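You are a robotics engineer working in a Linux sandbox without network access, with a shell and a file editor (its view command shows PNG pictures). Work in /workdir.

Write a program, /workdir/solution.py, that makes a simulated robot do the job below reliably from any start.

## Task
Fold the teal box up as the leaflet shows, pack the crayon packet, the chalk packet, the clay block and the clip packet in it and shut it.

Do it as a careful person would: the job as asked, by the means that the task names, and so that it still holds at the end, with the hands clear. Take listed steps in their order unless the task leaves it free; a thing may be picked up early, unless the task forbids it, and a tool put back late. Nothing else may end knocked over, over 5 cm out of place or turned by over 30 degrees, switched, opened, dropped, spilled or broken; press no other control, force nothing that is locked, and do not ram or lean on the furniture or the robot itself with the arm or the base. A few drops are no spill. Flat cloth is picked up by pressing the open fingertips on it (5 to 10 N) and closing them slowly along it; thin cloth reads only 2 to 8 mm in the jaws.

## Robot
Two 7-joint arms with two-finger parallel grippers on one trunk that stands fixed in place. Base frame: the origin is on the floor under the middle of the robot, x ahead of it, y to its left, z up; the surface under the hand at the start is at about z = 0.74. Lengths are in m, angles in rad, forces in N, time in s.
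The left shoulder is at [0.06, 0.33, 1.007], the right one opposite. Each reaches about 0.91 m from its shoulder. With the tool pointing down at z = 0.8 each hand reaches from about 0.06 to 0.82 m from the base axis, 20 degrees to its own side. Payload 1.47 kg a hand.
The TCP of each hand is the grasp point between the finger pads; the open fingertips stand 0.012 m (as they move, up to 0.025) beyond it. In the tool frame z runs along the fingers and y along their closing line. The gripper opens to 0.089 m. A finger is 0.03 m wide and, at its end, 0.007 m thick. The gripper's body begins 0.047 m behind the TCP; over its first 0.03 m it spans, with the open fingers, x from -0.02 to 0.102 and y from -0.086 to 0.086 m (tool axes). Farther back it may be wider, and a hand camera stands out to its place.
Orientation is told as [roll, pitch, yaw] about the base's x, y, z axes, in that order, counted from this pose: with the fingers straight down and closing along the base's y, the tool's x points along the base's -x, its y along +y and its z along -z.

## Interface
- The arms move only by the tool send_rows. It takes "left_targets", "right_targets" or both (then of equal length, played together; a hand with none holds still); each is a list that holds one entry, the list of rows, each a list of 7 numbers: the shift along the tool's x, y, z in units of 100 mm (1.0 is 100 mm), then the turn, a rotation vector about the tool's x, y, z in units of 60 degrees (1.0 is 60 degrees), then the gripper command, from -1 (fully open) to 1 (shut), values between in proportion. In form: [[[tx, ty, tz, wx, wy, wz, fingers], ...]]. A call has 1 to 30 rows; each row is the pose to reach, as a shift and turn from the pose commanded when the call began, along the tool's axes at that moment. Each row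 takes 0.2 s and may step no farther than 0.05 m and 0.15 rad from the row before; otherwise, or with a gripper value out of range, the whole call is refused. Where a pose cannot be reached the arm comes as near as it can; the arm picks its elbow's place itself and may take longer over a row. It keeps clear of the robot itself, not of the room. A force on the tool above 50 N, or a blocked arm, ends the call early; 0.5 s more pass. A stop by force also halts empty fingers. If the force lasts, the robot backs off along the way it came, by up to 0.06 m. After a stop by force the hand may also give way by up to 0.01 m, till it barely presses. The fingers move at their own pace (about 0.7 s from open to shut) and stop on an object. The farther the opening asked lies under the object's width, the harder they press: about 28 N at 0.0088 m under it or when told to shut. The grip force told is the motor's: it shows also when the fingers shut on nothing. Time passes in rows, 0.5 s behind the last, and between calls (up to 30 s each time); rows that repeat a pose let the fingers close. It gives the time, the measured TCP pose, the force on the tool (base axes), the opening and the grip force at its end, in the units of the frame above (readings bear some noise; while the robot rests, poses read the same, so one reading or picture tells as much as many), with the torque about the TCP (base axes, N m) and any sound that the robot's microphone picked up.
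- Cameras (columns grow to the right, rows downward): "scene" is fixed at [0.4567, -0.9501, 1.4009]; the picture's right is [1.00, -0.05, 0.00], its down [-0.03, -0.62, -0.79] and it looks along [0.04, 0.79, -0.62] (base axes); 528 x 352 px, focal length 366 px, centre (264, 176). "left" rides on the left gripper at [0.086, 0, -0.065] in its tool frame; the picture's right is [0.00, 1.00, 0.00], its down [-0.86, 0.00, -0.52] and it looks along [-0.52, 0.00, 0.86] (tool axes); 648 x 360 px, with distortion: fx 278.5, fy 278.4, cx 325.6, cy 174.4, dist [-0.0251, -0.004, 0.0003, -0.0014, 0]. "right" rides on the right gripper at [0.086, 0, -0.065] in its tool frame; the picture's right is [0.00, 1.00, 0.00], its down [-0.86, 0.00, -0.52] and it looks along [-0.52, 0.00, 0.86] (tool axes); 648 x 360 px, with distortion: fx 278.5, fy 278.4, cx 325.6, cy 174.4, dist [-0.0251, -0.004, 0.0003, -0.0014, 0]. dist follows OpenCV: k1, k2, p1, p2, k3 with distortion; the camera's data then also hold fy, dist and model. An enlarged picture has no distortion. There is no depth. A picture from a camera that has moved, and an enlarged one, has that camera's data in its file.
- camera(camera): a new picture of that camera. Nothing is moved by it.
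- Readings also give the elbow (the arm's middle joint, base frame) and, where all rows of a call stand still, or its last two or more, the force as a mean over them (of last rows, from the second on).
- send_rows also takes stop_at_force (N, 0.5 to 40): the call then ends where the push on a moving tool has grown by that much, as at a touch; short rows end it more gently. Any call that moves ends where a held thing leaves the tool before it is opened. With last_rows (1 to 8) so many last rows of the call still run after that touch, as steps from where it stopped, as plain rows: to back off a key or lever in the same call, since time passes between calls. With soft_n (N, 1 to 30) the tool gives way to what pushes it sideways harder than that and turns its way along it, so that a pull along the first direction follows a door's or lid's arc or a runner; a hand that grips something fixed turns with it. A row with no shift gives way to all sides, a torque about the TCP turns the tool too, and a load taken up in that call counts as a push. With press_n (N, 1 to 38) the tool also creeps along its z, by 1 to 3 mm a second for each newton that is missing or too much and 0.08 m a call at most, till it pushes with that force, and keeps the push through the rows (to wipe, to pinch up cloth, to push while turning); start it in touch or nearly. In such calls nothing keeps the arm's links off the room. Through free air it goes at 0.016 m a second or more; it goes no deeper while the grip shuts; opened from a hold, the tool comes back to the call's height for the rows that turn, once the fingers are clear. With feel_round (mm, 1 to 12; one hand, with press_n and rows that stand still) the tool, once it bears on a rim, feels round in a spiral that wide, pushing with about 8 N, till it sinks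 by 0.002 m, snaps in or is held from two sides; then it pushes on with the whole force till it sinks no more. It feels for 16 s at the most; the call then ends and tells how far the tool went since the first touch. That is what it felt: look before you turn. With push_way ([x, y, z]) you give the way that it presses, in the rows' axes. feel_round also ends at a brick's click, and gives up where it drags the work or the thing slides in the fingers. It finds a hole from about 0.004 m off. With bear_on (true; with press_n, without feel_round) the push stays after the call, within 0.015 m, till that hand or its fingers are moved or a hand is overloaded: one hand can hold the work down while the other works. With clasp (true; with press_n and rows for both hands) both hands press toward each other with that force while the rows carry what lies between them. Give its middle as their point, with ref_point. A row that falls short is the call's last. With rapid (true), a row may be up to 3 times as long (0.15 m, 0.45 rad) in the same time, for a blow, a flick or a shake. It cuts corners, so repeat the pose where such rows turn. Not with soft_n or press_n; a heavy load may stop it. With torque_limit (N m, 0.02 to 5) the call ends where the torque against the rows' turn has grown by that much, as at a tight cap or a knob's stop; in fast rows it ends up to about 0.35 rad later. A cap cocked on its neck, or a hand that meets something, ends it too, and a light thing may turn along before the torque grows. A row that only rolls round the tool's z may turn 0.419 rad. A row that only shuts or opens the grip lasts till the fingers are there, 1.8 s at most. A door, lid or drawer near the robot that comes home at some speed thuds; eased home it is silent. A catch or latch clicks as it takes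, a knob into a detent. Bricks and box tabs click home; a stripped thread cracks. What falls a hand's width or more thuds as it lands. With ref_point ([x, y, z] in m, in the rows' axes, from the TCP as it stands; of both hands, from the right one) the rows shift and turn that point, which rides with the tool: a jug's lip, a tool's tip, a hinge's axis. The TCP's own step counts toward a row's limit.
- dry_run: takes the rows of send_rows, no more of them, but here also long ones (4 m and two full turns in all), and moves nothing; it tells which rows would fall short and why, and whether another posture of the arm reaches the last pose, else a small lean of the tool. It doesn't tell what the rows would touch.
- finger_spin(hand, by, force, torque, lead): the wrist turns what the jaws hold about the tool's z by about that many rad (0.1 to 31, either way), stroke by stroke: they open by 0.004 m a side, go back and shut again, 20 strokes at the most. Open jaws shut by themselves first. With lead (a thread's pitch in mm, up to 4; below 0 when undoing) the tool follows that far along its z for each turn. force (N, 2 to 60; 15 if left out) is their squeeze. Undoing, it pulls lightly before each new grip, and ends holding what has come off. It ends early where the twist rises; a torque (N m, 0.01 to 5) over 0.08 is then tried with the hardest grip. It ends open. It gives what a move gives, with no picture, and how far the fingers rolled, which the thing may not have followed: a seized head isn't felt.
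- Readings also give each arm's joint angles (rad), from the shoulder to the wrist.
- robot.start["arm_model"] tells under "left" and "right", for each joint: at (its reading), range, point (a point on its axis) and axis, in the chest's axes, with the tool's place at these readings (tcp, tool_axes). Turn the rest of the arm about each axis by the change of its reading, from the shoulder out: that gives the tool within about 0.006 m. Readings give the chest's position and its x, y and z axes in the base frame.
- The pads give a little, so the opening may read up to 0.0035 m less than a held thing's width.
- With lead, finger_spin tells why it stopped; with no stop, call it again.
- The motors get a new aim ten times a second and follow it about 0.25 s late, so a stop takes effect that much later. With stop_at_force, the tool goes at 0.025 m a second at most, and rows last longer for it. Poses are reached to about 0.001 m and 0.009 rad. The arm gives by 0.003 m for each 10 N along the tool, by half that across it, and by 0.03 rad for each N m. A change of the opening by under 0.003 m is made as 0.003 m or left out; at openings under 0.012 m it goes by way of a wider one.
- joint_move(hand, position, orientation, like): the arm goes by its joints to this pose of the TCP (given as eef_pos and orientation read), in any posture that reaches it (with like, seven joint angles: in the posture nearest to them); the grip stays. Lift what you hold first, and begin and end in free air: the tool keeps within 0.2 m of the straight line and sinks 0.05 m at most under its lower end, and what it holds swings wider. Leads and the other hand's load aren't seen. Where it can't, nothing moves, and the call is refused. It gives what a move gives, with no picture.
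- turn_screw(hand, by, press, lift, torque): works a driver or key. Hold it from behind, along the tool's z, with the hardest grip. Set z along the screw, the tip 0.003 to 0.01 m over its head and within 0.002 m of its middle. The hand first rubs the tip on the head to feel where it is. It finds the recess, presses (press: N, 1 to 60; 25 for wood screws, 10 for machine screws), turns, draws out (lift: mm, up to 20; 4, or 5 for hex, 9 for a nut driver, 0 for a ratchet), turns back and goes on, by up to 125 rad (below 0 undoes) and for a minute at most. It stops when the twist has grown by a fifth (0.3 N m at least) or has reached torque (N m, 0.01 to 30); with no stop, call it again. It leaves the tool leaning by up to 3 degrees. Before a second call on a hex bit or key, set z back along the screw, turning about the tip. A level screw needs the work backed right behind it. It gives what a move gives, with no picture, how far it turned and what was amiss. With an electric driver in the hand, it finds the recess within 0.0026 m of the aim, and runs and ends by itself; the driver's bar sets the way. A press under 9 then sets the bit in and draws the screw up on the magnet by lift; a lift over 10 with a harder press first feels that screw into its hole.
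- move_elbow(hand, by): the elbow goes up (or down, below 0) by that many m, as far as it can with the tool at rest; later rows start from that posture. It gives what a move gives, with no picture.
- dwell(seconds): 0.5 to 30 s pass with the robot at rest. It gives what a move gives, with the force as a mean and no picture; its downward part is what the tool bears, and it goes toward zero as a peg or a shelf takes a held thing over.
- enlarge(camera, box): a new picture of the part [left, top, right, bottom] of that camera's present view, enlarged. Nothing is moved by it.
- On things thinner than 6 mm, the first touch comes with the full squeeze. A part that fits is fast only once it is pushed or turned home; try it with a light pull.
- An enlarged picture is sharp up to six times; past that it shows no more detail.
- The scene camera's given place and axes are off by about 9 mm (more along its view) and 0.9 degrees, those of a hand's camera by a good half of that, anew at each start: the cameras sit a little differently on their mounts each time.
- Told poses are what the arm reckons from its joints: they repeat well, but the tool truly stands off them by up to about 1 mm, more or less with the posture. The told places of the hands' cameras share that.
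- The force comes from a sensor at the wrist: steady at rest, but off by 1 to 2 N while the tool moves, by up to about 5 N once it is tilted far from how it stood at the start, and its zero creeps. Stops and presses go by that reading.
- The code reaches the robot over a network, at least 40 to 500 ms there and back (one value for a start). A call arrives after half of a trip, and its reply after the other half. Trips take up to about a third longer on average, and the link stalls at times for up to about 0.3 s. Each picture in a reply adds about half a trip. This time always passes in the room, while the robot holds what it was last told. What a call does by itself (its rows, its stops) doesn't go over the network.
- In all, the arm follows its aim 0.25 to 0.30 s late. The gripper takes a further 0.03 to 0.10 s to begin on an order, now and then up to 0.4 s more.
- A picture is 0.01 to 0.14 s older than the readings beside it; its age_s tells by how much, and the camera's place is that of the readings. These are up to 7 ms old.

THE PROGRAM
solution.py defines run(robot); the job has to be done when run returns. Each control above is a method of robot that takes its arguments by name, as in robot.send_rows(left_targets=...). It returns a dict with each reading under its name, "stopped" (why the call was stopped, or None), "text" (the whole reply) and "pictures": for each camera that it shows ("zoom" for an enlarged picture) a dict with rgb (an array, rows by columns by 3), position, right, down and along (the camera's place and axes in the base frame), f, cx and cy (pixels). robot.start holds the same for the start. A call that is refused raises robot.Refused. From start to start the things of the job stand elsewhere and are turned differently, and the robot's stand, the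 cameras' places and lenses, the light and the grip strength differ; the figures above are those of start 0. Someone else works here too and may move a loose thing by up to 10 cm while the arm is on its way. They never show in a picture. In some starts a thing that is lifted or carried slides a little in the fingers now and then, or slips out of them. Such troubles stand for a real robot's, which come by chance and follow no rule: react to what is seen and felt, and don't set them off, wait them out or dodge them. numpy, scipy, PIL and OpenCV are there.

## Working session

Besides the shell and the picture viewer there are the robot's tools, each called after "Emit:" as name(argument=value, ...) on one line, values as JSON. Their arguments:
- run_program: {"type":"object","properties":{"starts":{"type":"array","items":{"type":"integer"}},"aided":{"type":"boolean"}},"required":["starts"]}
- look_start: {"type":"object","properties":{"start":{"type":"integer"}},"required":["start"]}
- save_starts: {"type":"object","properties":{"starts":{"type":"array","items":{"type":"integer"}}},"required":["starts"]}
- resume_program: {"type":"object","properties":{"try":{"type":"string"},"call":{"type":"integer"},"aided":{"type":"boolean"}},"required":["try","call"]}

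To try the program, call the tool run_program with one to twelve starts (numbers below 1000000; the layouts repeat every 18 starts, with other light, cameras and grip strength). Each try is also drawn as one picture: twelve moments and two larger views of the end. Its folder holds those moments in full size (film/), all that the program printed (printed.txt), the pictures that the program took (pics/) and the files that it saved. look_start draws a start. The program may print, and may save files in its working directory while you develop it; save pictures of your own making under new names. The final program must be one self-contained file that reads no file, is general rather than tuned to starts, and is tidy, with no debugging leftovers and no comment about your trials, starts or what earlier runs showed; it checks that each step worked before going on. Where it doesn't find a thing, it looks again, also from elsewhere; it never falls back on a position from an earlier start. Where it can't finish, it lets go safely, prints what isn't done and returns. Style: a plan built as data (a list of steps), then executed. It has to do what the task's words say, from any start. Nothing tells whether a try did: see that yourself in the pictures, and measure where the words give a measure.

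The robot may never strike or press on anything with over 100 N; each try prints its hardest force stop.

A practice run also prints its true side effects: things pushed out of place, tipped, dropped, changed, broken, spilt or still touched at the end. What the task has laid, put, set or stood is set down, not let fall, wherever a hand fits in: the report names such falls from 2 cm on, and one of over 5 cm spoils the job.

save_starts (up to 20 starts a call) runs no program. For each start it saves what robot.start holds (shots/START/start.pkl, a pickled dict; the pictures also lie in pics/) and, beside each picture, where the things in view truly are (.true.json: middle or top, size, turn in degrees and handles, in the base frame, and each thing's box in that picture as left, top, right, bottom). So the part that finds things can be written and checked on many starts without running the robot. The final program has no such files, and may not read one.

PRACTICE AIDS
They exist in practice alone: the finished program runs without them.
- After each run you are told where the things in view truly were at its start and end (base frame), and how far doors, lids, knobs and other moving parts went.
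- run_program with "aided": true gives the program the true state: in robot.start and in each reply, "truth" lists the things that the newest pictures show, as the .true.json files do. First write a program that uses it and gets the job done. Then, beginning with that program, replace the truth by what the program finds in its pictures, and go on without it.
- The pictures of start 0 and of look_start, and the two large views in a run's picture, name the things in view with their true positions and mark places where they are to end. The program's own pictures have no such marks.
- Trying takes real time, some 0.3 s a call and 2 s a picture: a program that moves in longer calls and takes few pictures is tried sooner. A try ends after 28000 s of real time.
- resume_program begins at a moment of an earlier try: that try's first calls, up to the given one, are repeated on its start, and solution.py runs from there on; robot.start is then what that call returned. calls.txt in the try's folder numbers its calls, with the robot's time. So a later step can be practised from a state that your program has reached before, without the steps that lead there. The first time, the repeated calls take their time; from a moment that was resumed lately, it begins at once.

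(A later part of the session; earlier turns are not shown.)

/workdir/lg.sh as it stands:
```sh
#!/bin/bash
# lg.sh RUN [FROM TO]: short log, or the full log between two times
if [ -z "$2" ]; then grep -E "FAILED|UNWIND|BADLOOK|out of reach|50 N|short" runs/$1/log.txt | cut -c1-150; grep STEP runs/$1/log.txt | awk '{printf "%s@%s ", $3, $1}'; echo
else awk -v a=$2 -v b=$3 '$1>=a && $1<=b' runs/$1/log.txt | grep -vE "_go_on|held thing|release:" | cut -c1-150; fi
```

```bash
cd /workdir && cat src/e_pack.py && cat dev.py
```

```text
    # ------------------------------------------------------------ packing

    def is_packed(self, packet, seen):
        """Whether the packet lies at its place; after repeated tries, anywhere clear of the walls will do."""
        inside = self.in_box(rectangle(packet.size, packet_pose(seen)))[:, :2]
        at_slot = seen.miss < 2.5 and np.linalg.norm(inside.mean(axis=0) - packet.slot) < 6
        return (at_slot or self.placings[packet] > 2) and (np.abs(inside + (0, 2)) < (90, 69)).all()

    @staticmethod
    def above_packet(seen, height, width):
        """The pose with the fingertips, `width` apart, that high above what the packet lies on."""
        camera = heading(wrapped(seen.yaw + 17, 180) - 17)
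        return frame(aim(camera), seen.foot + (height + tip(width)[2]) * Z), width

    def find_packet(self, packet):
        """Looks for a packet from high up, then from close by until it is seen to lie still."""
        hand = "left"
        vantages = [frame(aim(U, -31 * U), OVERVIEW[hand]), self.at(aim(U), (40, 20, 200)),
                    frame(aim(-V), (520, 150, 1020)), frame(aim(V), (520, 200, 1020))]
        for vantage in vantages:
            self.arms.travel(hand, vantage, OPEN, height=150)
            seen = sight_packet(self.view(hand), packet)
            for _ in range(4):
                if seen is None:
                    break
                self.arms.settle(hand, *self.above_packet(seen, 90, OPEN))
                view, before = self.view(hand), seen
                seen = sight_packet(view, packet)
                if seen and seen.miss < 4 and np.linalg.norm(seen.foot - before.foot) < 25:
                    return seen, view
        raise Failed("the packet was not found")

    def hindrances(self, packet, view):
        """Points on the other packets in the view, and on both sides of the box's walls."""
        outlines = [rectangle(size, self.box.pose, 56) for size in ((190, 154), (210, 180))]
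        for other in PACKETS.values():
            seen = other is not packet and sight_packet(view, other)
            if seen and seen.miss < 4:
                outlines.append(rectangle(other.size, packet_pose(seen), other.size[2]))
        return np.concatenate(outlines)

    def feel_down(self, seen, start, end, width):
        """Lowers the fingertips between two heights until they touch. Gives the height that they came to."""
        hand = "left"
        self.arms.travel(hand, *self.above_packet(seen, start + 50, width), height=0)
        self.follow(hand, [self.above_packet(seen, start + 22, width)], speed=100)
        self.arms.move(hand, [self.above_packet(seen, end, width)], speed=60, stop_at_force=4)
        return carry(self.arms.pose(hand), tip(width))[2] - seen.foot[2]

    def slide_packet(self, packet, seen, shift):
        """Slides a packet along under the fingertips."""
        hand, (_, width, height) = "left", packet.size
        self.feel_down(seen, height, height - 10, width - 22)
        self.arms.nudge(hand, -2 * Z, speed=30)
        self.arms.nudge(hand, shift + 2 * unit(shift), speed=25, rest=1)
        self.arms.nudge(hand, 70 * Z, speed=120)

    def pick(self, packet, seen):
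        """Takes a packet by its long sides, as deep between the fingers as it will go."""
        hand, (_, width, height) = "left", packet.size
        if self.feel_down(seen, height, -9, width + 8) > 4:
            self.finger_room[packet] += 3
            raise Failed("a finger landed on something")
        self.arms.nudge(hand, 3 * Z, speed=30)
        self.carried = (packet, seen)
        self.arms.grip(hand, width - 10)
        self.check_grip()

    def check_grip(self):
        packet, _ = self.carried
        if abs(self.arms.width("left") - packet.size[1] + 1) > 4:
            self.carried, self.placings[packet] = None, 0
            raise Failed("the packet is not in the fingers")

    def set_down(self, bottom, leeway):
        """Lowers the packet until it stands, at most `leeway` above the pose `bottom`, and lets it go."""
        hand, width = "left", self.carried[0].size[1]
        self.arms.move(hand, [(bottom, width - 10)], speed=60, stop_at_force=4)
        self.check_grip()
        if self.arms.pose(hand)[2, 3] > bottom[2, 3] + leeway:
            raise Failed("the packet met something on its way down")
        self.arms.grip(hand, width + 7)
        self.carried = None
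        self.follow(hand, [(shifted(bottom, 85 * Z), width + 7)], speed=120)

    def pack(self, name):
        """Takes a packet from where it lies and sets it down at its place in the box."""
        hand, packet = "left", PACKETS[name]
        width = packet.size[1]

        def over(spot, height, opening=width - 10):
            """The pose with the packet's underside `height` above the box's floor."""
            return self.at(aim(U), (*spot, CARD + 1 + height), tip(width)), opening

        seen, view = self.find_packet(packet)
        if self.placings[packet] and self.is_packed(packet, seen):
            return
        for _ in range(3):
            shift = freeing_shift(packet, seen, self.hindrances(packet, view), self.finger_room[packet])
            if shift is None:
                break
            self.slide_packet(packet, seen, shift)
            seen, view = self.find_packet(packet)
        self.pick(packet, seen)
        hover, _ = over((0, 140), CARRY)
        self.arms.travel(hand, hover, width - 10, height=hover[2, 3] - TABLE)
        self.check_grip()
        self.look("right")
        self.check_home()
        held = sight_packet(self.view(hand), packet, [TABLE + CARD + CARRY - sag for sag in (0, 4, 8, 12)])
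        off_middle = (held.foot - hover[:3, 3]) @ hover[:3, 0] if held and held.miss < 2.5 else 0
        spot = np.subtract(packet.slot, (off_middle, 0))
        self.follow(hand, [over(spot, CARRY)], speed=120)
        self.check_grip()
        self.set_down(over(spot, -3)[0], leeway=35)
        self.placings[packet] += 1
        self.follow(hand, [over((5, spot[1]), 110, OPEN)], speed=120)
        seen = sight_packet(self.view(hand), packet)
        if seen is None or not self.is_packed(packet, seen):
            raise Failed(f"the {name} does not lie at its place")

    # ------------------------------------------------------------ shutting

    def shut(self):
        """The right hand brings the lid over and down while the left one stays the box and tucks the flap in."""
        tucker = aim(V, 25 * V)

        def left(v, z):
            return self.at(tucker, (0, v, z), flank(tucker, -V, 60)), 60

        def right(angle, reach=84, extra=(0, 0, 0)):
            """The front finger bears on the lid; at the end the rear one stands behind the back wall."""
            axes = aim(U, -np.interp(angle, (120, 159, 167, 176, 181), (40, 28, 20, 12, 7)) * V)
            thickness = np.interp(angle, (120, 150), (FINGER_END, 0))
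            return self.at(axes, self.on_lid(angle, reach) + extra, pad(axes, V, OPEN, thickness)), OPEN

        self.begin(BACK, LID_STATES.values())
        self.stand_by("left")
        self.look("left")
        if not self.is_shut():
            self.check_home()
            start = min(45, self.box.angles["back wall"] + self.box.angles["lid"]) - 8
            self.arms.travel("left", *left(100, 70))
            self.follow("left", [left(94, 24), left(89, 24)], speed=60, stop_at_force=8)
            self.arms.travel("right", *right(start, 134, -45 * V), height=260)
            self.follow("right", [right(angle, 134) for angle in np.linspace(start, 92, 8)], speed=100)
            path = [right(angle, np.interp(angle, (92, 112), (134, 84))) for angle in np.linspace(92, 159, 11)]
            self.follow("right", path, speed=60, rest=1, stop_at_force=15)
            self.follow("left", [left(112, 34), left(112, 98), left(100, 101)], speed=100)
            self.follow("left", [left(82, 88), left(67, 82)], speed=40, rest=1, stop_at_force=15)
            if not self.arms.move_both({"left": [left(71, 70)], "right": [right(167)]}, speed=20, rest=1,
                                       stop_at_force=15):
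                raise Failed("the flap did not go in")
            self.follow("left", [left(112, 70)], speed=60)
            self.follow("right", [right(angle) for angle in (171, 176)], speed=30, stop_at_force=15)
            self.arms.move("right", [right(181), right(183.5)], speed=30, rest=10, stop_at_force=15)
            self.arms.nudge("right", self.way(60 * Z - 8 * V), speed=80)
            self.stand_by(*HANDS)
            self.box.angles["flap"] = 86
            self.look("left", LID_STATES["shut"])
            if not self.is_shut():
                raise Failed("the lid did not stay down")

    def is_shut(self):
        return self.box.angles["back wall"] > 80 and self.box.angles["back wall"] + self.box.angles["lid"] > 175

    # ------------------------------------------------------------ after trouble

    def let_go(self):
        """Puts a carried packet back, and takes the hands off the card and up."""
        if self.carried:
            packet, seen = self.carried
            bottom, _ = self.above_packet(seen, -2, packet.size[1])
            self.arms.travel("left", shifted(bottom, CARRY * Z), packet.size[1] - 10, height=100)
            self.set_down(bottom, leeway=np.inf)
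        for hand in HANDS:
            if hand not in self.arms.pressing:
                self.arms.grip(hand, min(OPEN, max(24, self.arms.width(hand) + 6)))
                self.arms.nudge(hand, max(0, TABLE + 120 - self.arms.aimed[hand][2, 3]) * Z, speed=100)
        self.release()
        self.arms.nudge("left", 100 * V + max(0, TABLE + 120 - self.arms.aimed["left"][2, 3]) * Z, speed=100)

    def recover(self):
        """Finds the box again, and gives it room while it is still being folded."""
        for hand in filter(self.arms.is_wound_up, HANDS):
            self.arms.unwind(hand)
        if self.table:
            self.table = TableMap(self.find_box().values(), self.box)
        if self.room:
            self.make_room(self.room)


# ---------------------------------------------------------------- the plan

Step = namedtuple("Step", "goal action thing hold", defaults=(None, None))
HOLD_FOR_BACK_EARS = Hold("left", (20, 122), 30 * V, 60)
HOLD_FOR_FRONT = Hold("right", (0, -55), -25 * V, 30, -V)
PLAN = [
    Step("find the blank", Job.survey),
    Step("slide the blank clear", Job.make_room, ROOM_FOR_FRONT),
    Step("fold the right side up", Job.crease, "right side", Hold("left", (55, 50), 25 * V)),
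    Step("fold the left side up", Job.crease, "left side", Hold("left", (-45, 50), 25 * V)),
    Step("fold the left back ear in", Job.twist_ear, "left back ear", HOLD_FOR_BACK_EARS),
    Step("fold the right back ear in", Job.twist_ear, "right back ear", HOLD_FOR_BACK_EARS),
    Step("fold the left front ear in", Job.twist_ear, "left front ear", Hold("left", (-80, 190), 35 * V, 10)),
    Step("fold the right front ear in", Job.twist_ear, "right front ear", Hold("left", (85, 190), 35 * V, 10)),
    Step("fold the front wall up", Job.raise_front, None, HOLD_FOR_FRONT),
    Step("roll the inner wall down", Job.roll_front, None, HOLD_FOR_FRONT),
    Step("slide the lid clear", Job.make_room, ROOM_FOR_WING),
    Step("fold the left wing", Job.crease, "left wing", Hold("left", (-45, -185), 25 * V)),
    Step("slide the box within reach", Job.make_room, ROOM_FOR_LID),
    Step("fold the right wing", Job.crease, "right wing", Hold("left", (50, -175), 35 * V)),
    Step("fold the flap", Job.crease, "flap", Hold("left", (0, -180), 25 * V, 0, U)),
    Step("fold the back wall up", Job.raise_back, None, Hold("left", (0, 30), 22 * V, 40)),
    *(Step(f"pack the {name}", Job.pack, name) for name in PACKETS),
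    Step("shut the lid", Job.shut),
]
ATTEMPTS = 6


def perform(job, step):
    if step.hold:
        job.hold(step.hold)
    step.action(job, *([] if step.thing is None else [step.thing]))


def achieve(job, step):
    """Performs a step; after trouble it lets go, looks anew and tries again. Tells whether it worked."""
    for attempt in range(ATTEMPTS):
        try:
            if attempt:
                job.recover()
            perform(job, step)
            return True
        except (Failed, job.robot.Refused) as trouble:
            print(f"Could not {step.goal}: {trouble}")
        try:
            job.let_go()
        except (Failed, job.robot.Refused) as trouble:
            print(f"Could not let go: {trouble}")
    return False


def run(robot):
    job = Job(robot)
    for index, step in enumerate(PLAN):
        if not achieve(job, step):
            print("Not done:", ", ".join(rest.goal for rest in PLAN[index:]))
            return
    print("The box is folded, packed and shut.")


# ================================================================ development wrapper
import json as _json, sys as _sys, traceback as _tb
_FIRST, _LAST, _STATE = __FIRST__, __LAST__, __STATE__
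_log = open('log.txt', 'w', buffering=1) if __FILE__ else _sys.stdout
_T = {'t': 0, 'truth': {}, 'job': None, 'n': 0, 'p': 0}
_short = lambda n: ''.join(w[0] for w in n.replace('teal box ', '').replace('lid wing', 'wing').replace('lid flap', 'flap').split())
def _say(*a): print('%4.0f' % _T['t'], *a, file=_log)
def _r(a, k=1): return ' '.join('%.*f' % (k, x) for x in np.ravel(a))
def _wrap_robot(robot):
    class R:
        start, Refused = robot.start, robot.Refused
        def __getattr__(s, name):
            def call(**kw):
                r = getattr(robot, name)(**kw); _T['t'] = r.get('time_s', _T['t']); _T['n'] += 1; _T['p'] += name == 'camera'
                if 'truth' in r:
                    _T['truth'].update({t['name']: t for t in r['truth']})
                extra = [l for l in r['text'].split('\n') if 'heard' in l or 'stopped' in l or 'short' in l]
                if extra and 'held thing' in extra[0]: extra = ['held thing ' + extra[0][8:30]] + extra[1:]
                if extra: _say('    >>', ' | '.join(extra)[:150])
                return r
            return call
    return R()
def _angles():
    a = {_short(n): t['now'] for n, t in _T['truth'].items() if 'now' in t}; old = _T.get('shown', {})
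    ch = {k: v for k, v in a.items() if abs(v - old.get(k, 0)) >= 2}; _T['shown'] = {**old, **ch}
    return ' '.join('%s%.0f' % kv for kv in ch.items())
_mb = Arms.move_both
def _move_both(s, paths, **kw):
    ok = _mb(s, paths, **kw); job = _T['job']; f = _sys._getframe(1); names = []
    while f and len(names) < 3:
        if f.f_code.co_name not in ('move', 'follow', 'nudge', 'grip'): names.append('%s:%d' % (f.f_code.co_name, f.f_lineno))
        f = f.f_back
    for h in paths:
        off = np.linalg.norm(s.pose(h)[:3, 3] - s.aimed[h][:3, 3]); F = s.force(h)
        if job.box is not None and (not names[0].startswith('travel') or off > 3):
            _say('  ', names[0], h[0], _r(job.in_box(carry(s.pose(h), tip(s.width(h))))), 'w%.1f' % s.width(h), 'F', _r(job.box.pose[:3, :3].T @ F, 0), 'off%.0f' % off if off > 3 else '', '' if ok else 'STOP', _angles())
    for h in paths:
        if names[0].startswith('travel') or 'reach' in s.reply['text'] or _T.get('joints'):
            with open('joints.txt', 'a') as f: print('%4.0f' % _T['t'], _T.get('step'), names[1], h[0], _r(np.degrees(s.reply[h + '_joint angles']), 0), '| tcp', _r(s.pose(h)[:3, 3], 0), '| elb', _r(1000 * np.array(s.reply[h + '_elbow']), 0), '| cam %.0f' % unaim(s.pose(h)[:3, :3])[0], 'REACH' if 'out of reach' in s.reply['text'] else '', file=f)
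    return ok
Arms.move_both = _move_both
_fits = Job.fits
def _fits2(s, box, view, leeway=1):
    ok = _fits(s, box, view, leeway)
    if box is not None and (not ok or box is not _T.get('lastbox')):
        _T['lastbox'] = box
        b = _T['truth'].get('teal box'); tr = {_short(n): t['now'] for n, t in _T['truth'].items() if 'now' in t}
        e = _r([box.place[0] - 1000 * b['centre'][0], box.place[1] - 1000 * b['centre'][1], wrapped(box.place[2] - b['yaw'] - 180)]) if b else ''
        d = ' '.join('%s%.0f' % (_short(n), box.angles[n]) + ('/%.0f' % tr[_short(n)] if _short(n) in tr else '') for n in s.doubt
                     if abs(box.angles[n] - (s.box.angles[n] if s.box else 0)) > 1.5 or abs(box.angles[n] - tr.get(_short(n), box.angles[n])) > 4)
        _say(' LOOK' if ok else ' BADLOOK', '#%d' % _T['p'], _r(box.place), '|', e, '| e%.2f n%d m%.0f' % (box.error, box.count, mismatch(box, view)), d)
    return ok
Job.fits = _fits2
_sp = sight_packet
def sight_packet(view, packet, level=()):
    g = _sp(view, packet, level); n = [k for k in PACKETS if PACKETS[k] is packet][0]; t = _T['truth'].get(n)
    _say(' SIGHT #%d' % _T['p'], n[:5], None if g is None else _r(g.foot) + ' y%.0f m%.1f' % (g.yaw, g.miss), '|',
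         _r([*(g.foot - 1000 * np.array(t['centre']) + [0, 0, packet.size[2] / 2]), wrapped(g.yaw - t['yaw'] - 90, 180)]) if g and t else '')
    return g
_uw = Arms.unwind
def _unwind(s, hand):
    _say(' UNWIND', hand, _r(np.degrees(s.reply[hand + '_joint angles']), 0)); _uw(s, hand); _say(' UNWOUND', hand, _r(np.degrees(s.reply[hand + '_joint angles']), 0), _r(s.pose(hand)[:3, 3], 0))
Arms.unwind = _unwind
import base64 as _b64, zlib as _zl
_ROOMS = (ROOM_FOR_FRONT, ROOM_FOR_WING, ROOM_FOR_LID)
def _pack(t): return t and [_b64.b64encode(_zl.compress(np.packbits(t.things).tobytes())).decode(), float(t.edge)]
def _unpack(s):
    if not isinstance(s, list): return None
    a = np.unpackbits(np.frombuffer(_zl.decompress(_b64.b64decode(s[0])), np.uint8)).astype(bool).reshape(230, 360)
    t = TableMap.__new__(TableMap); t.things = a; t.edge = s[1]; t.to_things = 4 * (ndimage.distance_transform_edt(~a) - ndimage.distance_transform_edt(a)); return t
_view = Job.view
def _view2(s, hand):
    v = _view(s, hand); b = _T['truth'].get('teal box')
    if s.box is not None:
        with open('looks.txt', 'a') as f: print(_json.dumps(dict(n=_T['p'], t=_T['t'], hand=hand, at=v.told[:3, 3].round(1).tolist(), mount=np.r_[v.mount.on_hand, v.mount.in_room].round(3).tolist(), place=s.box.place.round(1).tolist(),
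            angles={k: round(float(x), 1) for k, x in s.box.angles.items()}, doubt=s.doubt, states=s.states, step=_T.get('step'),
            truth=b and [1000 * b['centre'][0], 1000 * b['centre'][1], wrapped(b['yaw'] + 180)],
            now={n[9:].replace('lid wing', 'wing').replace('lid flap', 'flap'): t['now'] for n, t in _T['truth'].items() if 'now' in t})), file=f)
    return v
Job.view = _view2
_perform = perform
def _state(job):
    return dict(mounts={h: np.r_[job.mounts[h].on_hand, job.mounts[h].in_room].round(3).tolist() for h in HANDS}, states=job.states, home=None if job.home is None else job.home.tolist(), clicks=job.arms.clicks, place=job.box.place.round(2).tolist(), angles={k: round(float(v), 1) for k, v in job.box.angles.items()},
                doubt=job.doubt, held=None if job.held is None else [i for i, s in enumerate(_ALL) if s.hold is job.held][0],
                room=None if job.room is None else [r is job.room for r in _ROOMS].index(True), table=_pack(job.table),
                pressing={h: [p.round(5).tolist() for p in v] for h, v in job.arms.pressing.items()},
                aimed={h: job.arms.aimed[h].round(6).tolist() for h in HANDS}, opening={h: float(job.arms.opening[h]) for h in HANDS})
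def perform(job, step):
    i = [k for k, s in enumerate(_ALL) if s is step][0]
    if _T['job'] is None and _STATE:
        S = _STATE; job.box = Box(S['place'], S['angles']); job.doubt = S['doubt']; job.states = S['states']; job.home = S['home'] and np.array(S['home']); job.arms.clicks = S['clicks']; job.held = None if S['held'] is None else _ALL[S['held']].hold
        job.room = None if S['room'] is None else _ROOMS[S['room']]; job.table = _unpack(S.get('table'))
        for h in HANDS: job.mounts[h].on_hand = np.array(S['mounts'][h][:6]); job.mounts[h].in_room = np.array(S['mounts'][h][6:])
        for h in HANDS:
            if np.linalg.norm(np.array(S['aimed'][h])[:3, 3] - job.arms.aimed[h][:3, 3]) < (35 if h in S['pressing'] else 4): job.arms.aimed[h] = np.array(S['aimed'][h]); job.arms.opening[h] = S['opening'][h]
        job.arms.pressing = {h: tuple(np.array(p) for p in v) for h, v in S['pressing'].items()}
    _T['job'] = job; _T['step'] = i
    _say('STEP', i, step.goal, '#%d' % _T['n'])
    if job.table is None and i >= 1:
        job.release(); job.table = 1; job.table = TableMap(job.find_box().values(), job.box)
    try:
        _perform(job, step)
    except Exception as e:
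        _say('FAILED', i, repr(e)); raise
    if __FILE__:
        with open('states.txt', 'a') as f: print(_json.dumps([i + 1, _T['t'], _state(job)]), file=f)
_ALL = list(PLAN); PLAN[:] = _ALL[_FIRST:_LAST]
_run = run
def run(robot):
    _T['t'] = robot.start.get('time_s', 0)
    _run(_wrap_robot(robot))
```

```bash
cd /workdir && ./lg.sh 059_start36 0 9999 | head -90
```

```text
 369 STEP 9 roll the inner wall down #0
 372    _each:1585 l 0.6 149.2 58.0 w0.0 F 0 0 -0   iw8 wt19 lbe88 rbe88 fw44 ls84 rs86 lfe88 rfe88
 375    _each:1585 l 0.7 124.9 61.0 w0.0 F 1 1 0   fw62
 376    _each:1585 l 0.2 104.7 66.3 w0.0 F -0 2 -0   fw78
 378    _each:1585 l 0.7 85.6 70.3 w0.0 F 1 4 0   wt24 fw90 lfe91 rfe90
 379    _each:1585 l 1.4 71.0 73.9 w0.0 F 1 5 3   iw15 wt38 rfe95
 381    _each:1585 l 1.2 85.7 64.5 w45.6 F 1 2 4 off4  lfe94
 383    _each:1585 l 1.2 70.9 59.1 w46.0 F -0 7 4 off4  iw18 wt51 lfe99 rfe105
 385    _each:1585 l 1.7 67.9 52.7 w50.2 F -2 9 8 off5  wt64 lfe105 rfe115
 387    _each:1585 l 1.8 66.1 49.6 w52.4 F -2 11 14 off10  iw24 rfe113
 389    _each:1585 l 2.3 65.7 45.4 w53.2 F -5 12 22 off16  iw40 wt56 rfe111
 390    _each:1585 l 3.0 67.5 40.2 w53.6 F -3 11 26 off20  iw46 wt53 lfe103
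 391    _each:1585 l 4.5 76.0 20.7 w45.2 F -1 13 14 off10  iw33 wt58 lfe96 rfe99
 392    _each:1585 l 4.6 76.4 15.5 w45.2 F 0 9 14 off10  iw35 wt62 rfe93
 393    _each:1585 l 4.5 76.6 15.6 w45.2 F 1 6 12 off10  
 395    _each:1585 l 4.4 78.4 15.5 w43.3 F 4 1 9 off9  wt64 fw88 lfe93 rfe91
 396    _each:1585 l 4.4 78.5 15.4 w42.9 F 4 0 7 off9  
 398    _each:1585 l 3.1 82.4 16.5 w38.0 F 3 -0 3 off6  iw39 lfe91
 399    _each:1585 l 2.2 85.2 19.0 w32.7 F 2 -0 3 off4  
 400    _each:1585 l 2.0 87.7 20.1 w32.3 F 4 -3 -2   iw41 fw84 rfe89
 403    _after_stop:653 r -1.3 -39.3 8.1 w31.5 F -4 -4 30 off16  iw31 wt62 fw90 lfe95 rfe93
 404    _play:641 l 1.9 81.7 20.9 w34.6 F -0 3 10 off7  iw34 wt65
 404    _each:1585 l 1.9 81.7 20.9 w34.6 F -0 3 10 off7  
 408    _after_stop:653 r -1.3 -39.5 8.1 w31.2 F -3 -3 30 off16  iw23 wt46 fw88 lfe90 rfe89
 408    _play:641 l 0.2 84.3 80.5 w28.5 F 0 1 0   fw79
 408    _each:1585 l 0.2 84.3 80.5 w28.5 F 0 1 0   
 410  LOOK #1 487.0 -219.3 9.5 | 3.0 -3.3 -0.5 | e0.68 n156 m0 fw49/52 wt42/46 iw17/20
 410 FAILED 9 Failed('the inner wall sprang back')
 413    let_go:1396 l 75.0 132.2 188.6 w88.5 F 1 -0 0   iw20 fw52
 414    let_go:1397 l 75.0 132.2 188.6 w88.5 F 1 -0 0   
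 416    _play:641 r -2.3 -35.2 78.8 w28.9 F -0 -0 -0   wt37
 418    let_go:1399 l 91.6 231.0 188.1 w88.5 F 1 0 -0   
 425  LOOK #3 483.6 -214.7 9.7 | 0.6 0.3 -0.3 | e0.47 n213 m0 rs87/86 fw56/52 wt42/37
 433  LOOK #4 483.0 -214.6 9.7 | -0.0 0.4 -0.3 | e0.48 n142 m0 fw53/52 wt41/37
 441    drag:980 l -0.2 19.7 8.0 w59.7 F 0 -0 -0   
 441    drag:980 r -0.5 -320.1 7.7 w59.7 F -1 -0 0   
 442    drag:982 l 0.2 19.0 4.3 w60.4 F -1 3 7 off6  
 442    drag:982 r 0.0 -320.4 2.3 w60.0 F -2 1 7 off4  
 446    slide:966 l -18.2 32.3 4.0 w60.0 F 2 -1 6 off7  lfe87 rfe87
 446    slide:966 r -83.8 -299.8 2.3 w60.4 F 3 -1 6 off5  
 448    drag:984 l -0.0 19.7 69.9 w59.7 F 0 0 0   
 448    drag:984 r -0.4 -320.5 69.9 w59.7 F -1 -0 0   
 452  LOOK #5 468.1 -210.1 6.1 | 0.1 -0.1 0.1 | e0.52 n137 m0 fw51/50 wt40/36
 452 STEP 9 roll the inner wall down #49
 456  LOOK #6 470.7 -214.6 5.9 | 2.7 -4.6 -0.1 | e0.70 n148 m0 fw46/50 wt43/36 iw19/20
 459    _each:1585 r -0.0 -42.4 14.0 w30.4 F -1 0 0   
 461    _each:1585 r -0.4 -42.0 9.0 w30.4 F -0 -0 -0   
 462    _each:1585 r 0.0 -42.2 8.6 w30.8 F -1 1 13 off8  
 464    _each:1585 r -1.1 -42.1 7.2 w31.9 F -4 3 32 off16  fw50
 464  LOOK #7 470.6 -214.2 6.0 | 2.6 -3.2 -0.0 | e0.69 n136 m0 fw45/50 wt44/36
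 468    _each:1585 l -0.2 150.2 57.8 w0.0 F 1 0 0   
 470    _each:1585 l -0.2 125.0 60.4 w0.0 F 1 1 0   fw52
 471    _each:1585 l -0.5 105.1 66.4 w0.0 F 1 1 -0   fw69
 473    _each:1585 l -0.2 85.8 71.1 w0.0 F 1 1 0   fw82
 474    _each:1585 l -0.8 70.1 72.8 w0.0 F 0 1 1   wt41 fw88 rfe89
 476    _each:1585 l -0.8 87.3 63.1 w46.7 F -1 2 4   iw32 wt62 fw56
 477    _each:1585 l -0.6 69.3 60.0 w46.7 F -1 2 6 off4  iw29 fw71
 479    _each:1585 l -0.7 66.1 51.4 w50.2 F -1 0 4 off3  wt58
 481    _each:1585 l -0.4 64.0 43.5 w52.8 F -1 0 4 off4  wt61 fw74
 482    _each:1585 l -0.4 64.6 34.2 w51.3 F -1 -1 6 off5  iw36 wt67 fw72
 484    _each:1585 l 0.1 65.4 26.3 w46.0 F -1 -3 7 off8  iw41 fw69
 486    _each:1585 l 0.0 67.6 18.7 w39.9 F 1 -6 6 off9  iw44 wt70 fw66 ls89 rs89
 488    _each:1585 l 0.2 71.2 16.5 w39.9 F -3 -1 14 off12  iw37 wt76 fw62
 489    _each:1585 l 0.1 71.3 16.6 w39.9 F -1 -4 11 off12  
 490    _each:1585 l 0.3 75.0 16.8 w39.9 F 0 -5 9 off11  fw57 rfe87
 492    _each:1585 l 0.5 76.9 16.6 w39.9 F 0 -4 8 off10  fw55
 493    _each:1585 l 0.0 81.7 17.8 w36.9 F 0 -2 6 off7  wt78 fw48
 494    _each:1585 l 0.2 85.5 19.2 w30.8 F 0 -1 4 off4  fw42 lfe84 rfe85
 496    _each:1585 l -0.0 88.8 21.5 w30.0 F 1 -1 2   fw39 ls85 rs87
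 497    _each:1585 l -0.1 82.4 17.6 w35.7 F -1 1 5 off3  fw48 lfe96 rfe91
 501    _after_stop:653 r 0.5 -43.5 7.8 w31.5 F -4 1 36 off17  iw31 wt65 fw30 lfe88 rfe88
 502    _play:641 l -0.8 83.5 79.0 w29.6 F 0 -0 1   iw27 wt55 fw37
 502    _each:1585 l -0.8 83.5 79.0 w29.6 F 0 -0 1   
 504  LOOK #8 471.7 -214.2 6.0 | 2.7 -3.2 -0.0 | e0.66 n143 m0 fw38/41 wt49/45 iw20/21
 504 FAILED 9 Failed('the inner wall sprang back')
 506    let_go:1396 l 73.6 131.5 187.8 w88.9 F 0 0 0   iw21 wt45 fw41
 507    let_go:1397 l 73.6 131.5 187.8 w88.9 F 0 0 0   
 510    _play:641 r -1.5 -42.5 79.3 w29.3 F -0 -0 -0   
 511    let_go:1399 l 84.0 230.5 187.8 w88.9 F 0 0 -0   
 519  LOOK #10 468.7 -210.4 6.2 | 0.7 0.6 0.2 | e0.43 n210 m0 fw45/41
 527  LOOK #11 468.3 -210.4 6.2 | 0.3 0.6 0.2 | e0.48 n144 m0 fw42/41
 527 STEP 9 roll the inner wall down #95
 531  LOOK #12 470.8 -214.8 6.0 | 2.8 -3.8 -0.0 | e0.68 n159 m0 fw37/41 iw23/21
 534    _each:1585 r 0.3 -41.7 14.6 w29.6 F -0 -0 -0   
 536    _each:1585 r 0.7 -41.4 9.3 w29.6 F -0 -1 -0   
 537    _each:1585 r 0.3 -41.9 8.6 w30.4 F -1 1 13 off8  
 539    _each:1585 r 0.1 -41.8 8.2 w31.5 F -3 2 32 off17  
 539  LOOK #13 470.9 -214.9 6.0 | 2.9 -3.9 0.0 | e0.69 n145 m0 fw37/41
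 542    _each:1585 l -0.4 151.3 58.3 w0.0 F 1 0 0   
 545    _each:1585 l -1.0 125.6 60.7 w0.0 F 1 1 1   fw48
```

```bash
cd /workdir && cat src/a_base.py; diff src_bak_051/d_job.py src/d_job.py | grep -n -A12 "stroke"
```

```text
"""Fold a roll-end mailer box, pack four packets in it and shut it.

Lengths are in mm and angles in degrees. The box frame has its origin on the table under the
middle of the box's base; U points to the box's left side, V to its front, Z up.
"""
import re
from collections import namedtuple

import cv2
import numpy as np
from scipy import ndimage
from scipy.optimize import least_squares
from scipy.spatial.transform import Rotation

U, V, Z = np.eye(3)
HANDS = ("left", "right")
OTHER = {"left": "right", "right": "left"}
SHOULDER = {"left": np.array([60.0, 330.0, 1007.0]), "right": np.array([60.0, -330.0, 1007.0])}
TABLE = 740.0
OPEN = 89.0
FINGER_HALF_WIDTH = 14.5
FINGER_END = 4.3


class Failed(Exception):
    """A step did not work, and trying again did not help."""


# ---------------------------------------------------------------- geometry

def unit(vector):
    return np.asarray(vector, float) / np.linalg.norm(vector)


def turn(axis, angle):
    return Rotation.from_rotvec(unit(axis) * np.radians(angle)).as_matrix()


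def frame(axes, origin):
    pose = np.eye(4)
    pose[:3, :3], pose[:3, 3] = axes, origin
    return pose


def table_frame(x, y, yaw):
    return frame(turn(Z, yaw), (x, y, TABLE))


def carry(pose, points):
    return np.asarray(points, float) @ pose[:3, :3].T + pose[:3, 3]


def shifted(pose, step):
    return frame(pose[:3, :3], pose[:3, 3] + step)


def bearing(vector):
    return np.degrees(np.arctan2(vector[1], vector[0]))


def heading(angle):
    return turn(Z, angle) @ U


def wrapped(angle, period=360):
    return (angle + period / 2) % period - period / 2


def raised(outward, angle):
    """The direction that stands `angle` above `outward`."""
    return outward * np.cos(np.radians(angle)) + Z * np.sin(np.radians(angle))


def aim(camera, lean=(0, 0, 0)):
    """Tool axes: fingers down, the camera toward `camera`, the wrist tilted by the vector `lean`."""
    upright = np.column_stack([unit(camera), np.cross(unit(camera), Z), -Z])
    return Rotation.from_rotvec(np.radians(np.cross(Z, lean))).as_matrix() @ upright


def unaim(axes):
    """The camera's bearing and the lean from which `aim` makes these axes."""
    up = -axes[:, 2]
    flat = np.hypot(up[0], up[1])
    lean = np.array([up[0], up[1], 0.0]) / max(flat, 1e-9) * np.degrees(np.arctan2(flat, up[2]))
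    return bearing(Rotation.from_rotvec(-np.radians(np.cross(Z, lean))).apply(axes[:, 0])), lean


def tip(width):
    """The point midway between the fingertips, in the tool frame; they swing forward as they close."""
    return Z * (np.sqrt(55 ** 2 - (width / 2 - 9) ** 2) - 30)


def pad(axes, side, width, thickness=0.0):
    """The tip of the finger toward `side`: its pad's edge, or with `thickness` its back's."""
    return tip(width) + V * np.sign(axes[:, 1] @ side) * (width / 2 + thickness)


def flank(axes, side, width):
    """The point between the fingertips' narrow ends that face toward `side`."""
    return tip(width) + U * np.sign(round(axes[:, 0] @ side, 3)) * FINGER_HALF_WIDTH


33:<             self.arms.travel(hand, *stroke((160, 100, 0, 25))[0])
34:<             self.follow(hand, stroke((150, 62, 0, 25)), speed=120)
35:<             self.follow(hand, stroke((125, 62, 0, 25), (105, 68, 0, 25), (85, 70, 0, 28), (70, 72, 0, 30),
36----
37:>             self.arms.travel(hand, *stroke((185, 58, 0, 25))[0])
38:>             self.follow(hand, stroke((150, 58, 0, 25)), speed=80)
39:>             self.follow(hand, stroke((125, 60, 0, 25), (105, 66, 0, 25), (85, 70, 0, 28), (70, 72, 0, 30),
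```

```bash
cd /workdir && for s in 40 42 43 36 37; do echo == $s; awk '/STEP 8 /{f=1} /STEP 10 |FAILED 9/{if(f)exit} f' runs/058_start$s/log.txt | grep -vE "held thing|release:|hold:" | tail -n +6 | cut -c1-140; done
```

```text
== 40
 331    prise:1014 l 0.7 148.4 54.7 w37.2 F 0 5 3   fw3 wt41 iw15
 332    prise:1018 l -1.1 187.6 29.3 w36.0 F 0 -0 0 off3  fw0 wt15 iw0
 337    raise_front:1125 l 0.9 133.4 45.2 w36.8 F -0 4 2   fw12 wt46 iw13
 339    raise_front:1126 l 1.0 145.1 31.9 w2.8 F 2 -3 1   fw9 wt48 iw17
 343    raise_front:1129 l 0.4 89.0 81.9 w3.2 F 0 4 -4   fw83 wt9 iw-3
 346    raise_front:1130 l 0.1 119.2 71.4 w30.0 F 0 1 0   fw48 wt25 iw5
 347    raise_front:1131 l 0.1 118.9 116.2 w30.0 F 0 0 0   fw41
 350  LOOK #29 475.0 -147.0 3.1 | 1.0 -2.0 0.1 | e0.56 n161 m0 
 350 STEP 9 roll the inner wall down #164
 353    roll_front:1149 l 1.6 150.5 62.8 w0.0 F -2 4 7   fw16 wt55 iw15
 362    _after_stop:653 r -0.9 -40.9 8.9 w31.6 F -3 -3 32 off16  fw90 wt97 iw56 ls90 lfe90 rs90 rfe90
 362    _play:641 l 1.3 73.9 5.7 w33.2 F 0 -3 -1   
 362    roll_front:1150 l 1.3 73.9 5.7 w33.2 F 0 -3 -1   
 364    roll_front:1156 l 1.4 76.9 5.2 w26.8 F 1 -1 0   iw64
 365    roll_front:1156 l 1.2 79.4 5.9 w22.8 F 3 -3 -2   wt85 iw80
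 367    roll_front:1156 l 1.2 85.7 6.4 w9.2 F 1 4 -0 off4  wt71 iw109 ls88
 368    roll_front:1159 l 0.6 82.2 15.1 w30.4 F 0 -0 0   wt78 iw101
 370    roll_front:1160 l 0.3 83.2 80.5 w30.4 F 0 0 0   
 372  LOOK #30 474.8 -146.2 3.2 | 0.8 -1.2 0.2 | e0.84 n161 m0 rs89/90 fw88/90 wt85/79 iw94/100
 377     >> heard: click, click
 377    roll_front:1167 l 0.5 81.0 57.0 w60.8 F -2 2 6 off5  wt81 iw98
 378    roll_front:1167 l 1.0 80.6 56.4 w62.0 F -4 4 14 off10  wt84 iw95
 381    _after_stop:653 r -0.8 -42.0 8.9 w31.6 F -3 -3 33 off16  
 382    _play:641 l -0.5 82.2 87.5 w60.0 F 0 0 0   
 382    roll_front:1170 l -0.5 82.2 87.5 w60.0 F 0 0 0   
 385  LOOK #31 474.2 -146.1 3.4 | 0.2 -1.1 0.4 | e0.81 n160 m0 fw88/90
== 42
 420    prise:1014 l -0.2 144.2 54.2 w35.7 F 0 -0 0   wt14
 421    prise:1018 l -0.9 185.6 29.3 w35.7 F -0 -0 0   
 426    raise_front:1125 l 0.3 132.3 45.1 w36.5 F -0 3 -0   fw14 wt43 iw14
 428    raise_front:1126 l 0.1 144.1 32.5 w2.7 F 2 -3 0 off3  fw12 iw18
 433    raise_front:1129 l -0.0 88.6 81.8 w3.0 F -1 3 -5   fw83 wt8 iw-2 bw2
 435    raise_front:1130 l -0.2 118.2 71.5 w30.0 F -0 0 1   fw49 wt23 iw6
 437    raise_front:1131 l -0.6 117.9 116.6 w30.0 F 0 -0 -0   fw41
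 439  LOOK #35 498.9 -123.0 363.0 | 0.9 -1.0 0.0 | e0.58 n161 m0 iw1/6
 439 STEP 9 roll the inner wall down #190
 443    roll_front:1149 l 0.7 150.8 64.2 w0.0 F -2 4 6   fw18 wt50 iw16
 451    _after_stop:653 r -0.3 -41.3 8.5 w31.5 F -3 -3 29 off16  fw90 wt97 iw57 rfe90 rs90 lfe91 ls90
 452    _play:641 l 1.7 74.1 8.1 w31.2 F 2 -0 2 off4  
 452    roll_front:1150 l 1.7 74.1 8.1 w31.2 F 2 -0 2 off4  
 454    roll_front:1156 l 1.6 76.5 7.4 w27.0 F 2 -0 3   iw63
 456    roll_front:1156 l 1.5 79.0 7.8 w22.4 F 3 -2 1   wt86 iw79
 458    roll_front:1156 l 1.3 84.9 8.6 w9.1 F 2 2 2 off3  wt71 iw109 ls88
 459    roll_front:1159 l 0.5 82.8 15.1 w30.4 F 0 -1 0   wt78 iw101
 461    roll_front:1160 l 0.2 83.0 81.3 w30.4 F -0 0 0   
 463  LOOK #36 499.0 -123.9 363.1 | 1.0 -1.9 0.1 | e0.82 n162 m0 rs90/90 wt85/79 iw94/100
 469     >> heard: click, click
 469    roll_front:1167 l 0.3 81.1 57.0 w60.4 F -2 1 6 off5  wt81 iw98
 470    roll_front:1167 l 1.0 80.2 56.3 w61.9 F -4 3 14 off10  wt84 iw95
 473    _after_stop:653 r -0.9 -40.8 8.6 w31.9 F -3 -3 30 off16  
 474    _play:641 l -0.5 82.3 86.4 w60.0 F 0 -0 0   
 474    roll_front:1170 l -0.5 82.3 86.4 w60.0 F 0 -0 0   
 478  LOOK #37 498.6 -123.7 363.2 | 0.6 -1.7 0.2 | e0.77 n163 m0 fw88/90
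== 43
 321    prise:1014 l 1.9 144.8 55.0 w37.2 F 1 6 3   fw3 wt42 iw16
 323    prise:1018 l -0.3 183.5 29.3 w35.9 F 0 -0 0 off4  fw0 wt16 iw2
 327    raise_front:1125 l 1.1 133.1 45.9 w36.9 F 0 4 1   fw9 wt46 iw14
 330    raise_front:1126 l 0.2 143.9 33.3 w3.2 F 2 -3 1 off4  fw7 wt48 iw19
 334    raise_front:1129 l -0.2 88.5 81.6 w3.2 F -1 3 -3   fw82 wt10 iw-2 rfe89
 336    raise_front:1130 l -0.4 119.0 71.5 w30.0 F 0 1 1   fw46 wt24 iw6 rfe87
 337    raise_front:1131 l -0.6 118.4 116.6 w30.0 F 0 -0 -0   fw40
 340  LOOK #29 482.7 -240.2 3.6 | 1.7 -2.2 -0.4 | e0.60 n169 m0 fw40/40
 340 STEP 9 roll the inner wall down #163
 343    roll_front:1149 l -0.0 150.6 63.8 w0.0 F -2 4 6   fw17 wt53 iw17
 351    _after_stop:653 r -1.0 -39.6 8.6 w31.2 F -3 -3 29 off15  ls90 fw90 rs90 wt97 lfe90 iw56 rfe90
 352    _play:641 l 0.4 73.9 6.9 w32.9 F -0 -0 3   
 352    roll_front:1150 l 0.4 73.9 6.9 w32.9 F -0 -0 3   
 354    roll_front:1156 l 0.5 76.7 5.3 w27.2 F 0 1 2   iw64
 355    roll_front:1156 l 0.7 79.0 5.6 w22.8 F 2 -3 -0   wt85 iw79
 356    roll_front:1156 l 0.6 85.5 6.2 w9.1 F 0 4 0 off4  ls88 wt71 iw109
 358    roll_front:1159 l 0.1 83.3 14.3 w30.4 F 0 -0 0   wt78 iw101
 360    roll_front:1160 l 0.2 83.4 80.2 w30.4 F 1 0 0   
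 362  LOOK #30 482.6 -238.8 3.6 | 1.6 -0.8 -0.4 | e0.85 n165 m0 rs88/90 fw88/90 wt85/79 iw94/100
 368     >> heard: click, click
 368    roll_front:1167 l 1.0 80.9 57.0 w60.4 F -1 2 7 off5  wt82 iw97
 369    roll_front:1167 l 1.2 80.6 56.7 w61.6 F -2 4 15 off11  wt84 iw95
 371    _after_stop:653 r -0.8 -41.1 8.4 w31.2 F -3 -2 29 off15  
 372    _play:641 l -0.1 82.0 86.5 w60.0 F 0 -0 0   
 372    roll_front:1170 l -0.1 82.0 86.5 w60.0 F 0 -0 0   
 376  LOOK #31 482.3 -239.3 3.7 | 1.3 -1.3 -0.3 | e0.80 n166 m0 fw88/90
== 36
 350    prise:1014 l -0.0 145.0 54.5 w35.7 F 1 0 -0   wt11
 352    prise:1018 l -0.5 187.0 30.7 w35.7 F 1 0 -0   
 356    raise_front:1125 l 0.1 133.5 46.5 w36.5 F 0 4 1   fw15 wt39 iw14
 359    raise_front:1126 l 0.1 143.9 33.8 w2.7 F 1 -5 -1 off4  fw11 wt41 iw22
 363    raise_front:1129 l -0.1 88.9 82.1 w3.0 F -2 3 -4   fw82 rs86 wt9 iw-0
 366    raise_front:1130 l -0.2 119.2 72.0 w30.0 F 0 1 0   fw48 wt21 iw8
 367    raise_front:1131 l -0.0 119.6 117.4 w30.0 F 0 0 -0   fw40
 369  LOOK #29 487.4 -219.1 9.4 | 3.4 -3.1 -0.6 | e0.63 n180 m0 fw39/40 iw2/8
 369 STEP 9 roll the inner wall down #167
 372    roll_front:1149 l 0.2 150.7 64.0 w0.0 F -2 4 5   fw7 wt59 iw22
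 379    roll_front:1150 l -0.8 60.4 20.8 w35.7 F 3 -17 12 off21  ls90 fw73 rs90 wt74 iw41
 380    roll_front:1156 l -1.1 62.3 21.2 w34.6 F 2 -17 12 off21  
 381    roll_front:1156 l -1.3 64.8 22.1 w33.8 F 2 -19 11 off22  fw71
 383    roll_front:1156 l -1.5 69.7 21.6 w33.8 F 1 -14 12 off18  fw64
 384    roll_front:1156 l -1.5 79.8 19.1 w31.9 F -1 -3 9 off9  fw51 wt78
 386    roll_front:1156 l -1.8 84.2 19.5 w30.0 F -1 -1 4 off5  fw46 iw39
 388    roll_front:1156 l -2.1 88.1 20.7 w30.0 F -2 -0 2   lfe85 fw42 rs88 rfe86
 389    roll_front:1159 l 0.5 82.3 17.9 w35.3 F -0 0 5 off4  ls88 lfe95 fw48 wt82 rfe96 iw36
 392    roll_front:1160 l 0.5 82.9 80.9 w30.4 F 1 0 1   ls85 lfe88 fw40 wt55 rfe88 iw25
 395  BADLOOK #30 486.1 -215.6 9.8 | 3.1 -4.6 -0.2 | e0.69 n134 m6335 fw35/38 wt24/44 iw3/21
 395  LOOK #30 485.9 -215.2 9.8 | 2.9 -4.2 -0.2 | e0.68 n182 m0 fw34/38 wt47/44 iw21/21
== 37
 381    prise:1014 l -0.2 144.1 54.9 w35.1 F 1 0 -1   wt11
 383    prise:1018 l 0.2 185.9 30.0 w35.1 F 1 0 -0   
 388    raise_front:1125 l 0.8 133.8 44.9 w35.9 F 0 4 0   fw13 wt40 iw13
 391    raise_front:1126 l 0.4 143.6 32.7 w3.2 F 3 -5 -1 off4  fw9 wt43 iw21
 395    raise_front:1129 l -0.4 88.8 79.8 w2.7 F -1 4 -5 off4  fw82 wt9 iw-0
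 398    raise_front:1130 l -0.2 119.3 71.1 w30.0 F 1 1 0   fw46 wt22 iw8
 399    raise_front:1131 l 0.1 118.7 115.7 w30.0 F 0 0 -0   fw40
 401  LOOK #30 474.9 -244.0 2.5 | 1.9 -3.0 -0.5 | e0.68 n172 m0 fw38/40 iw3/8
 401 STEP 9 roll the inner wall down #174
 404    roll_front:1149 l 0.4 150.5 62.8 w0.0 F -0 4 4   fw6 wt61 iw22
 411    roll_front:1150 l -0.0 67.5 16.8 w42.9 F 0 -4 11 off13  fw66 wt88 rs90 ls90
 412    roll_front:1156 l 0.1 70.7 15.5 w42.4 F 0 -5 11 off11  fw62 wt90
 414    roll_front:1156 l 0.3 74.7 16.1 w42.1 F 1 -4 11 off11  fw58
 415    roll_front:1156 l 0.1 76.7 16.1 w42.1 F 1 -3 10 off9  fw56 wt93
 417    roll_front:1156 l 0.0 82.9 15.7 w37.5 F 0 -1 6 off4  fw48 wt97 iw19
 418    roll_front:1156 l 0.1 85.3 17.4 w32.7 F 0 1 4   fw43
 420    roll_front:1156 l -0.3 88.6 19.7 w30.5 F 0 1 2   fw38 lfe85 ls86
 422    roll_front:1159 l 0.7 83.6 15.3 w35.1 F -0 4 4   fw43 wt102 iw17 rfe102 lfe104
 424    roll_front:1160 l -0.5 82.6 79.3 w30.0 F 0 0 -1   fw35 wt58 iw9 rfe88 lfe88
 426  BADLOOK #31 475.6 -244.1 2.4 | 2.6 -4.1 -0.6 | e0.66 n135 m2472 rs88/90 fw36/35 wt25/58 iw4/9
 426  LOOK #31 474.9 -243.7 2.5 | 1.9 -3.7 -0.5 | e0.64 n174 m0 rs89/90 fw32/35 wt48/58 iw23/9
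```

```bash
cd /workdir && sed -n 1,110p src/b_vision.py
```

```text
# ---------------------------------------------------------------- the box as hinged panels

CARD = 3.0


class Panel:
    """A convex piece of card, described where it lies in the flat blank."""

    def __init__(self, outline, parent=None, hinge=(0, 0), outward=U):
        self.parent, self.outward = parent, outward
        self.hinge = np.array([*hinge, CARD / 2])
        self.corners = cv2.convexHull(np.float32(outline))[:, 0].astype(float)
        self.length = max((self.corners - hinge) @ outward[:2])
        faces, limits, samples = [Z, -Z], [CARD, 0.0], []
        for first, second in zip(self.corners, np.roll(self.corners, -1, axis=0)):
            along = np.append(unit(second - first), 0)
            faces.append(np.cross(along, Z))
            limits.append(faces[-1][:2] @ first)
            count = int(np.linalg.norm(second - first) / 5)
            for part in (np.arange(count) + 0.5) / max(count, 1):
                for height, face in ((CARD, Z), (0.0, -Z)):
                    samples.append([np.append(first + part * (second - first), height), along, faces[-1], face])
        self.faces, self.limits, self.samples = np.array(faces), np.array(limits), np.array(samples)

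    def bent(self, angle):
        axes = turn(np.cross(self.outward, Z), angle)
        return frame(axes, self.hinge - axes @ self.hinge)

    def is_hit(self, eye, rays):
        slope = rays @ self.faces.T
        distance = (self.limits - self.faces @ eye) / np.where(slope == 0, 1e-12, slope)
        return np.where(slope < 0, distance, 0).max(axis=1) < np.where(slope < 0, np.inf, distance).min(axis=1)


def make_panels():
    def strip(*half):
        return [(sign * u, v) for u, v in half for sign in (1, -1)]

    panels = {
        "base": Panel(strip((101.5, 86.5), (101.5, -86.5))),
        "front wall": Panel(strip((101.5, 86.5), (101.5, 139.6)), "base", (0, 86.5), V),
        "wall top": Panel(strip((98.6, 139.6), (98.6, 146.6)), "front wall", (0, 139.6), V),
        "inner wall": Panel(strip((98.6, 146.6), (95.6, 196.5)), "wall top", (0, 146.6), V),
        "back wall": Panel(strip((101.5, -86.5), (101.5, -139.6)), "base", (0, -86.5), -V),
        "lid": Panel(strip((97, -139.6), (97, -302)), "back wall", (0, -139.6), -V),
        "flap": Panel(strip((91.5, -302), (79.5, -346)), "lid", (0, -302), -V),
    }
    wing = [(97, -147), (106, -149), (116, -155), (128, -170), (140.8, -196), (140.8, -278), (97, -295)]
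    ear = [(104.5, 83.2), (152, 83.2), (152, 121.7), (142, 142.2), (104.5, 142.2)]
    for side, su in (("left", 1), ("right", -1)):
        wall = [(su * u, v) for u in (101.5, 154.3) for v in (83.2, -83.2)]
        panels[f"{side} side"] = Panel(wall, "base", (su * 101.5, 0), su * U)
        panels[f"{side} wing"] = Panel([(su * u, v) for u, v in wing], "lid", (su * 97, -220), su * U)
        tab = [(su * u, v) for u, v in ((37, 196.5), (73, 196.5), (71, 199.3), (39, 199.3))]
        panels[f"{side} tab"] = Panel(tab, "inner wall", (0, 196.5), V)
        for end, sv in (("front", 1), ("back", -1)):
            panels[f"{side} {end} ear"] = Panel([(su * u, sv * v) for u, v in ear], f"{side} side",
                                                (su * 101.5, sv * 83.2), sv * V)
    return panels


PANELS = make_panels()


class Box:
    """Where the box lies (x, y, yaw) and how far each panel is folded."""

    def __init__(self, place, angles=None):
        self.place = np.array(place, float)
        self.angles = dict(angles or dict.fromkeys(PANELS, 0.0))
        self.error = np.inf

    def folded(self, angles):
        return Box(self.place, {**self.angles, **angles})

    def distance(self, place):
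        """How far the box's corners lie from where they would at another place."""
        return np.linalg.norm(self.place[:2] - place[:2]) + 3 * abs(wrapped(self.place[2] - place[2]))

    @property
    def pose(self):
        return table_frame(*self.place)

    def panel_poses(self):
        poses = {None: self.pose}
        for name, panel in PANELS.items():
            poses[name] = poses[panel.parent] @ panel.bent(self.angles[name])
        return poses

    def hits(self, view, pixels):
        """For each panel, which of the pixels it covers."""
        rays, poses = view.rays(pixels), self.panel_poses()
        inverses = (np.linalg.inv(poses[name]) for name in PANELS)
        return np.array([panel.is_hit(carry(inverse, view.pose[:3, 3]), rays @ inverse[:3, :3].T)
                         for panel, inverse in zip(PANELS.values(), inverses)])

    def covers(self, view, pixels):
        return self.hits(view, pixels).any(axis=0)

    def silhouette(self, view):
        """Points where the printed faces end in the picture: (panel, flat point, pixel, outward normal)."""
        poses, found = self.panel_poses(), []
        for index, (name, panel) in enumerate(PANELS.items()):
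            point, along, outward, face = panel.samples.transpose(1, 0, 2)
            sight = carry(np.linalg.inv(poses[name]), view.pose[:3, 3]) - point
            pixel, ahead, beyond = (view.project(carry(poses[name], point + step)) for step in (0, along, outward))
            keep = ((sight * face).sum(1) > 0.15 * np.linalg.norm(sight, axis=1)) & view.shows(pixel, 5)
            normal = (ahead - pixel)[keep] @ [[0, 1], [-1, 0]]
            normal *= np.sign((normal * (beyond - pixel)[keep]).sum(1, keepdims=True))
            normal /= np.linalg.norm(normal, axis=1, keepdims=True) + 1e-12
```

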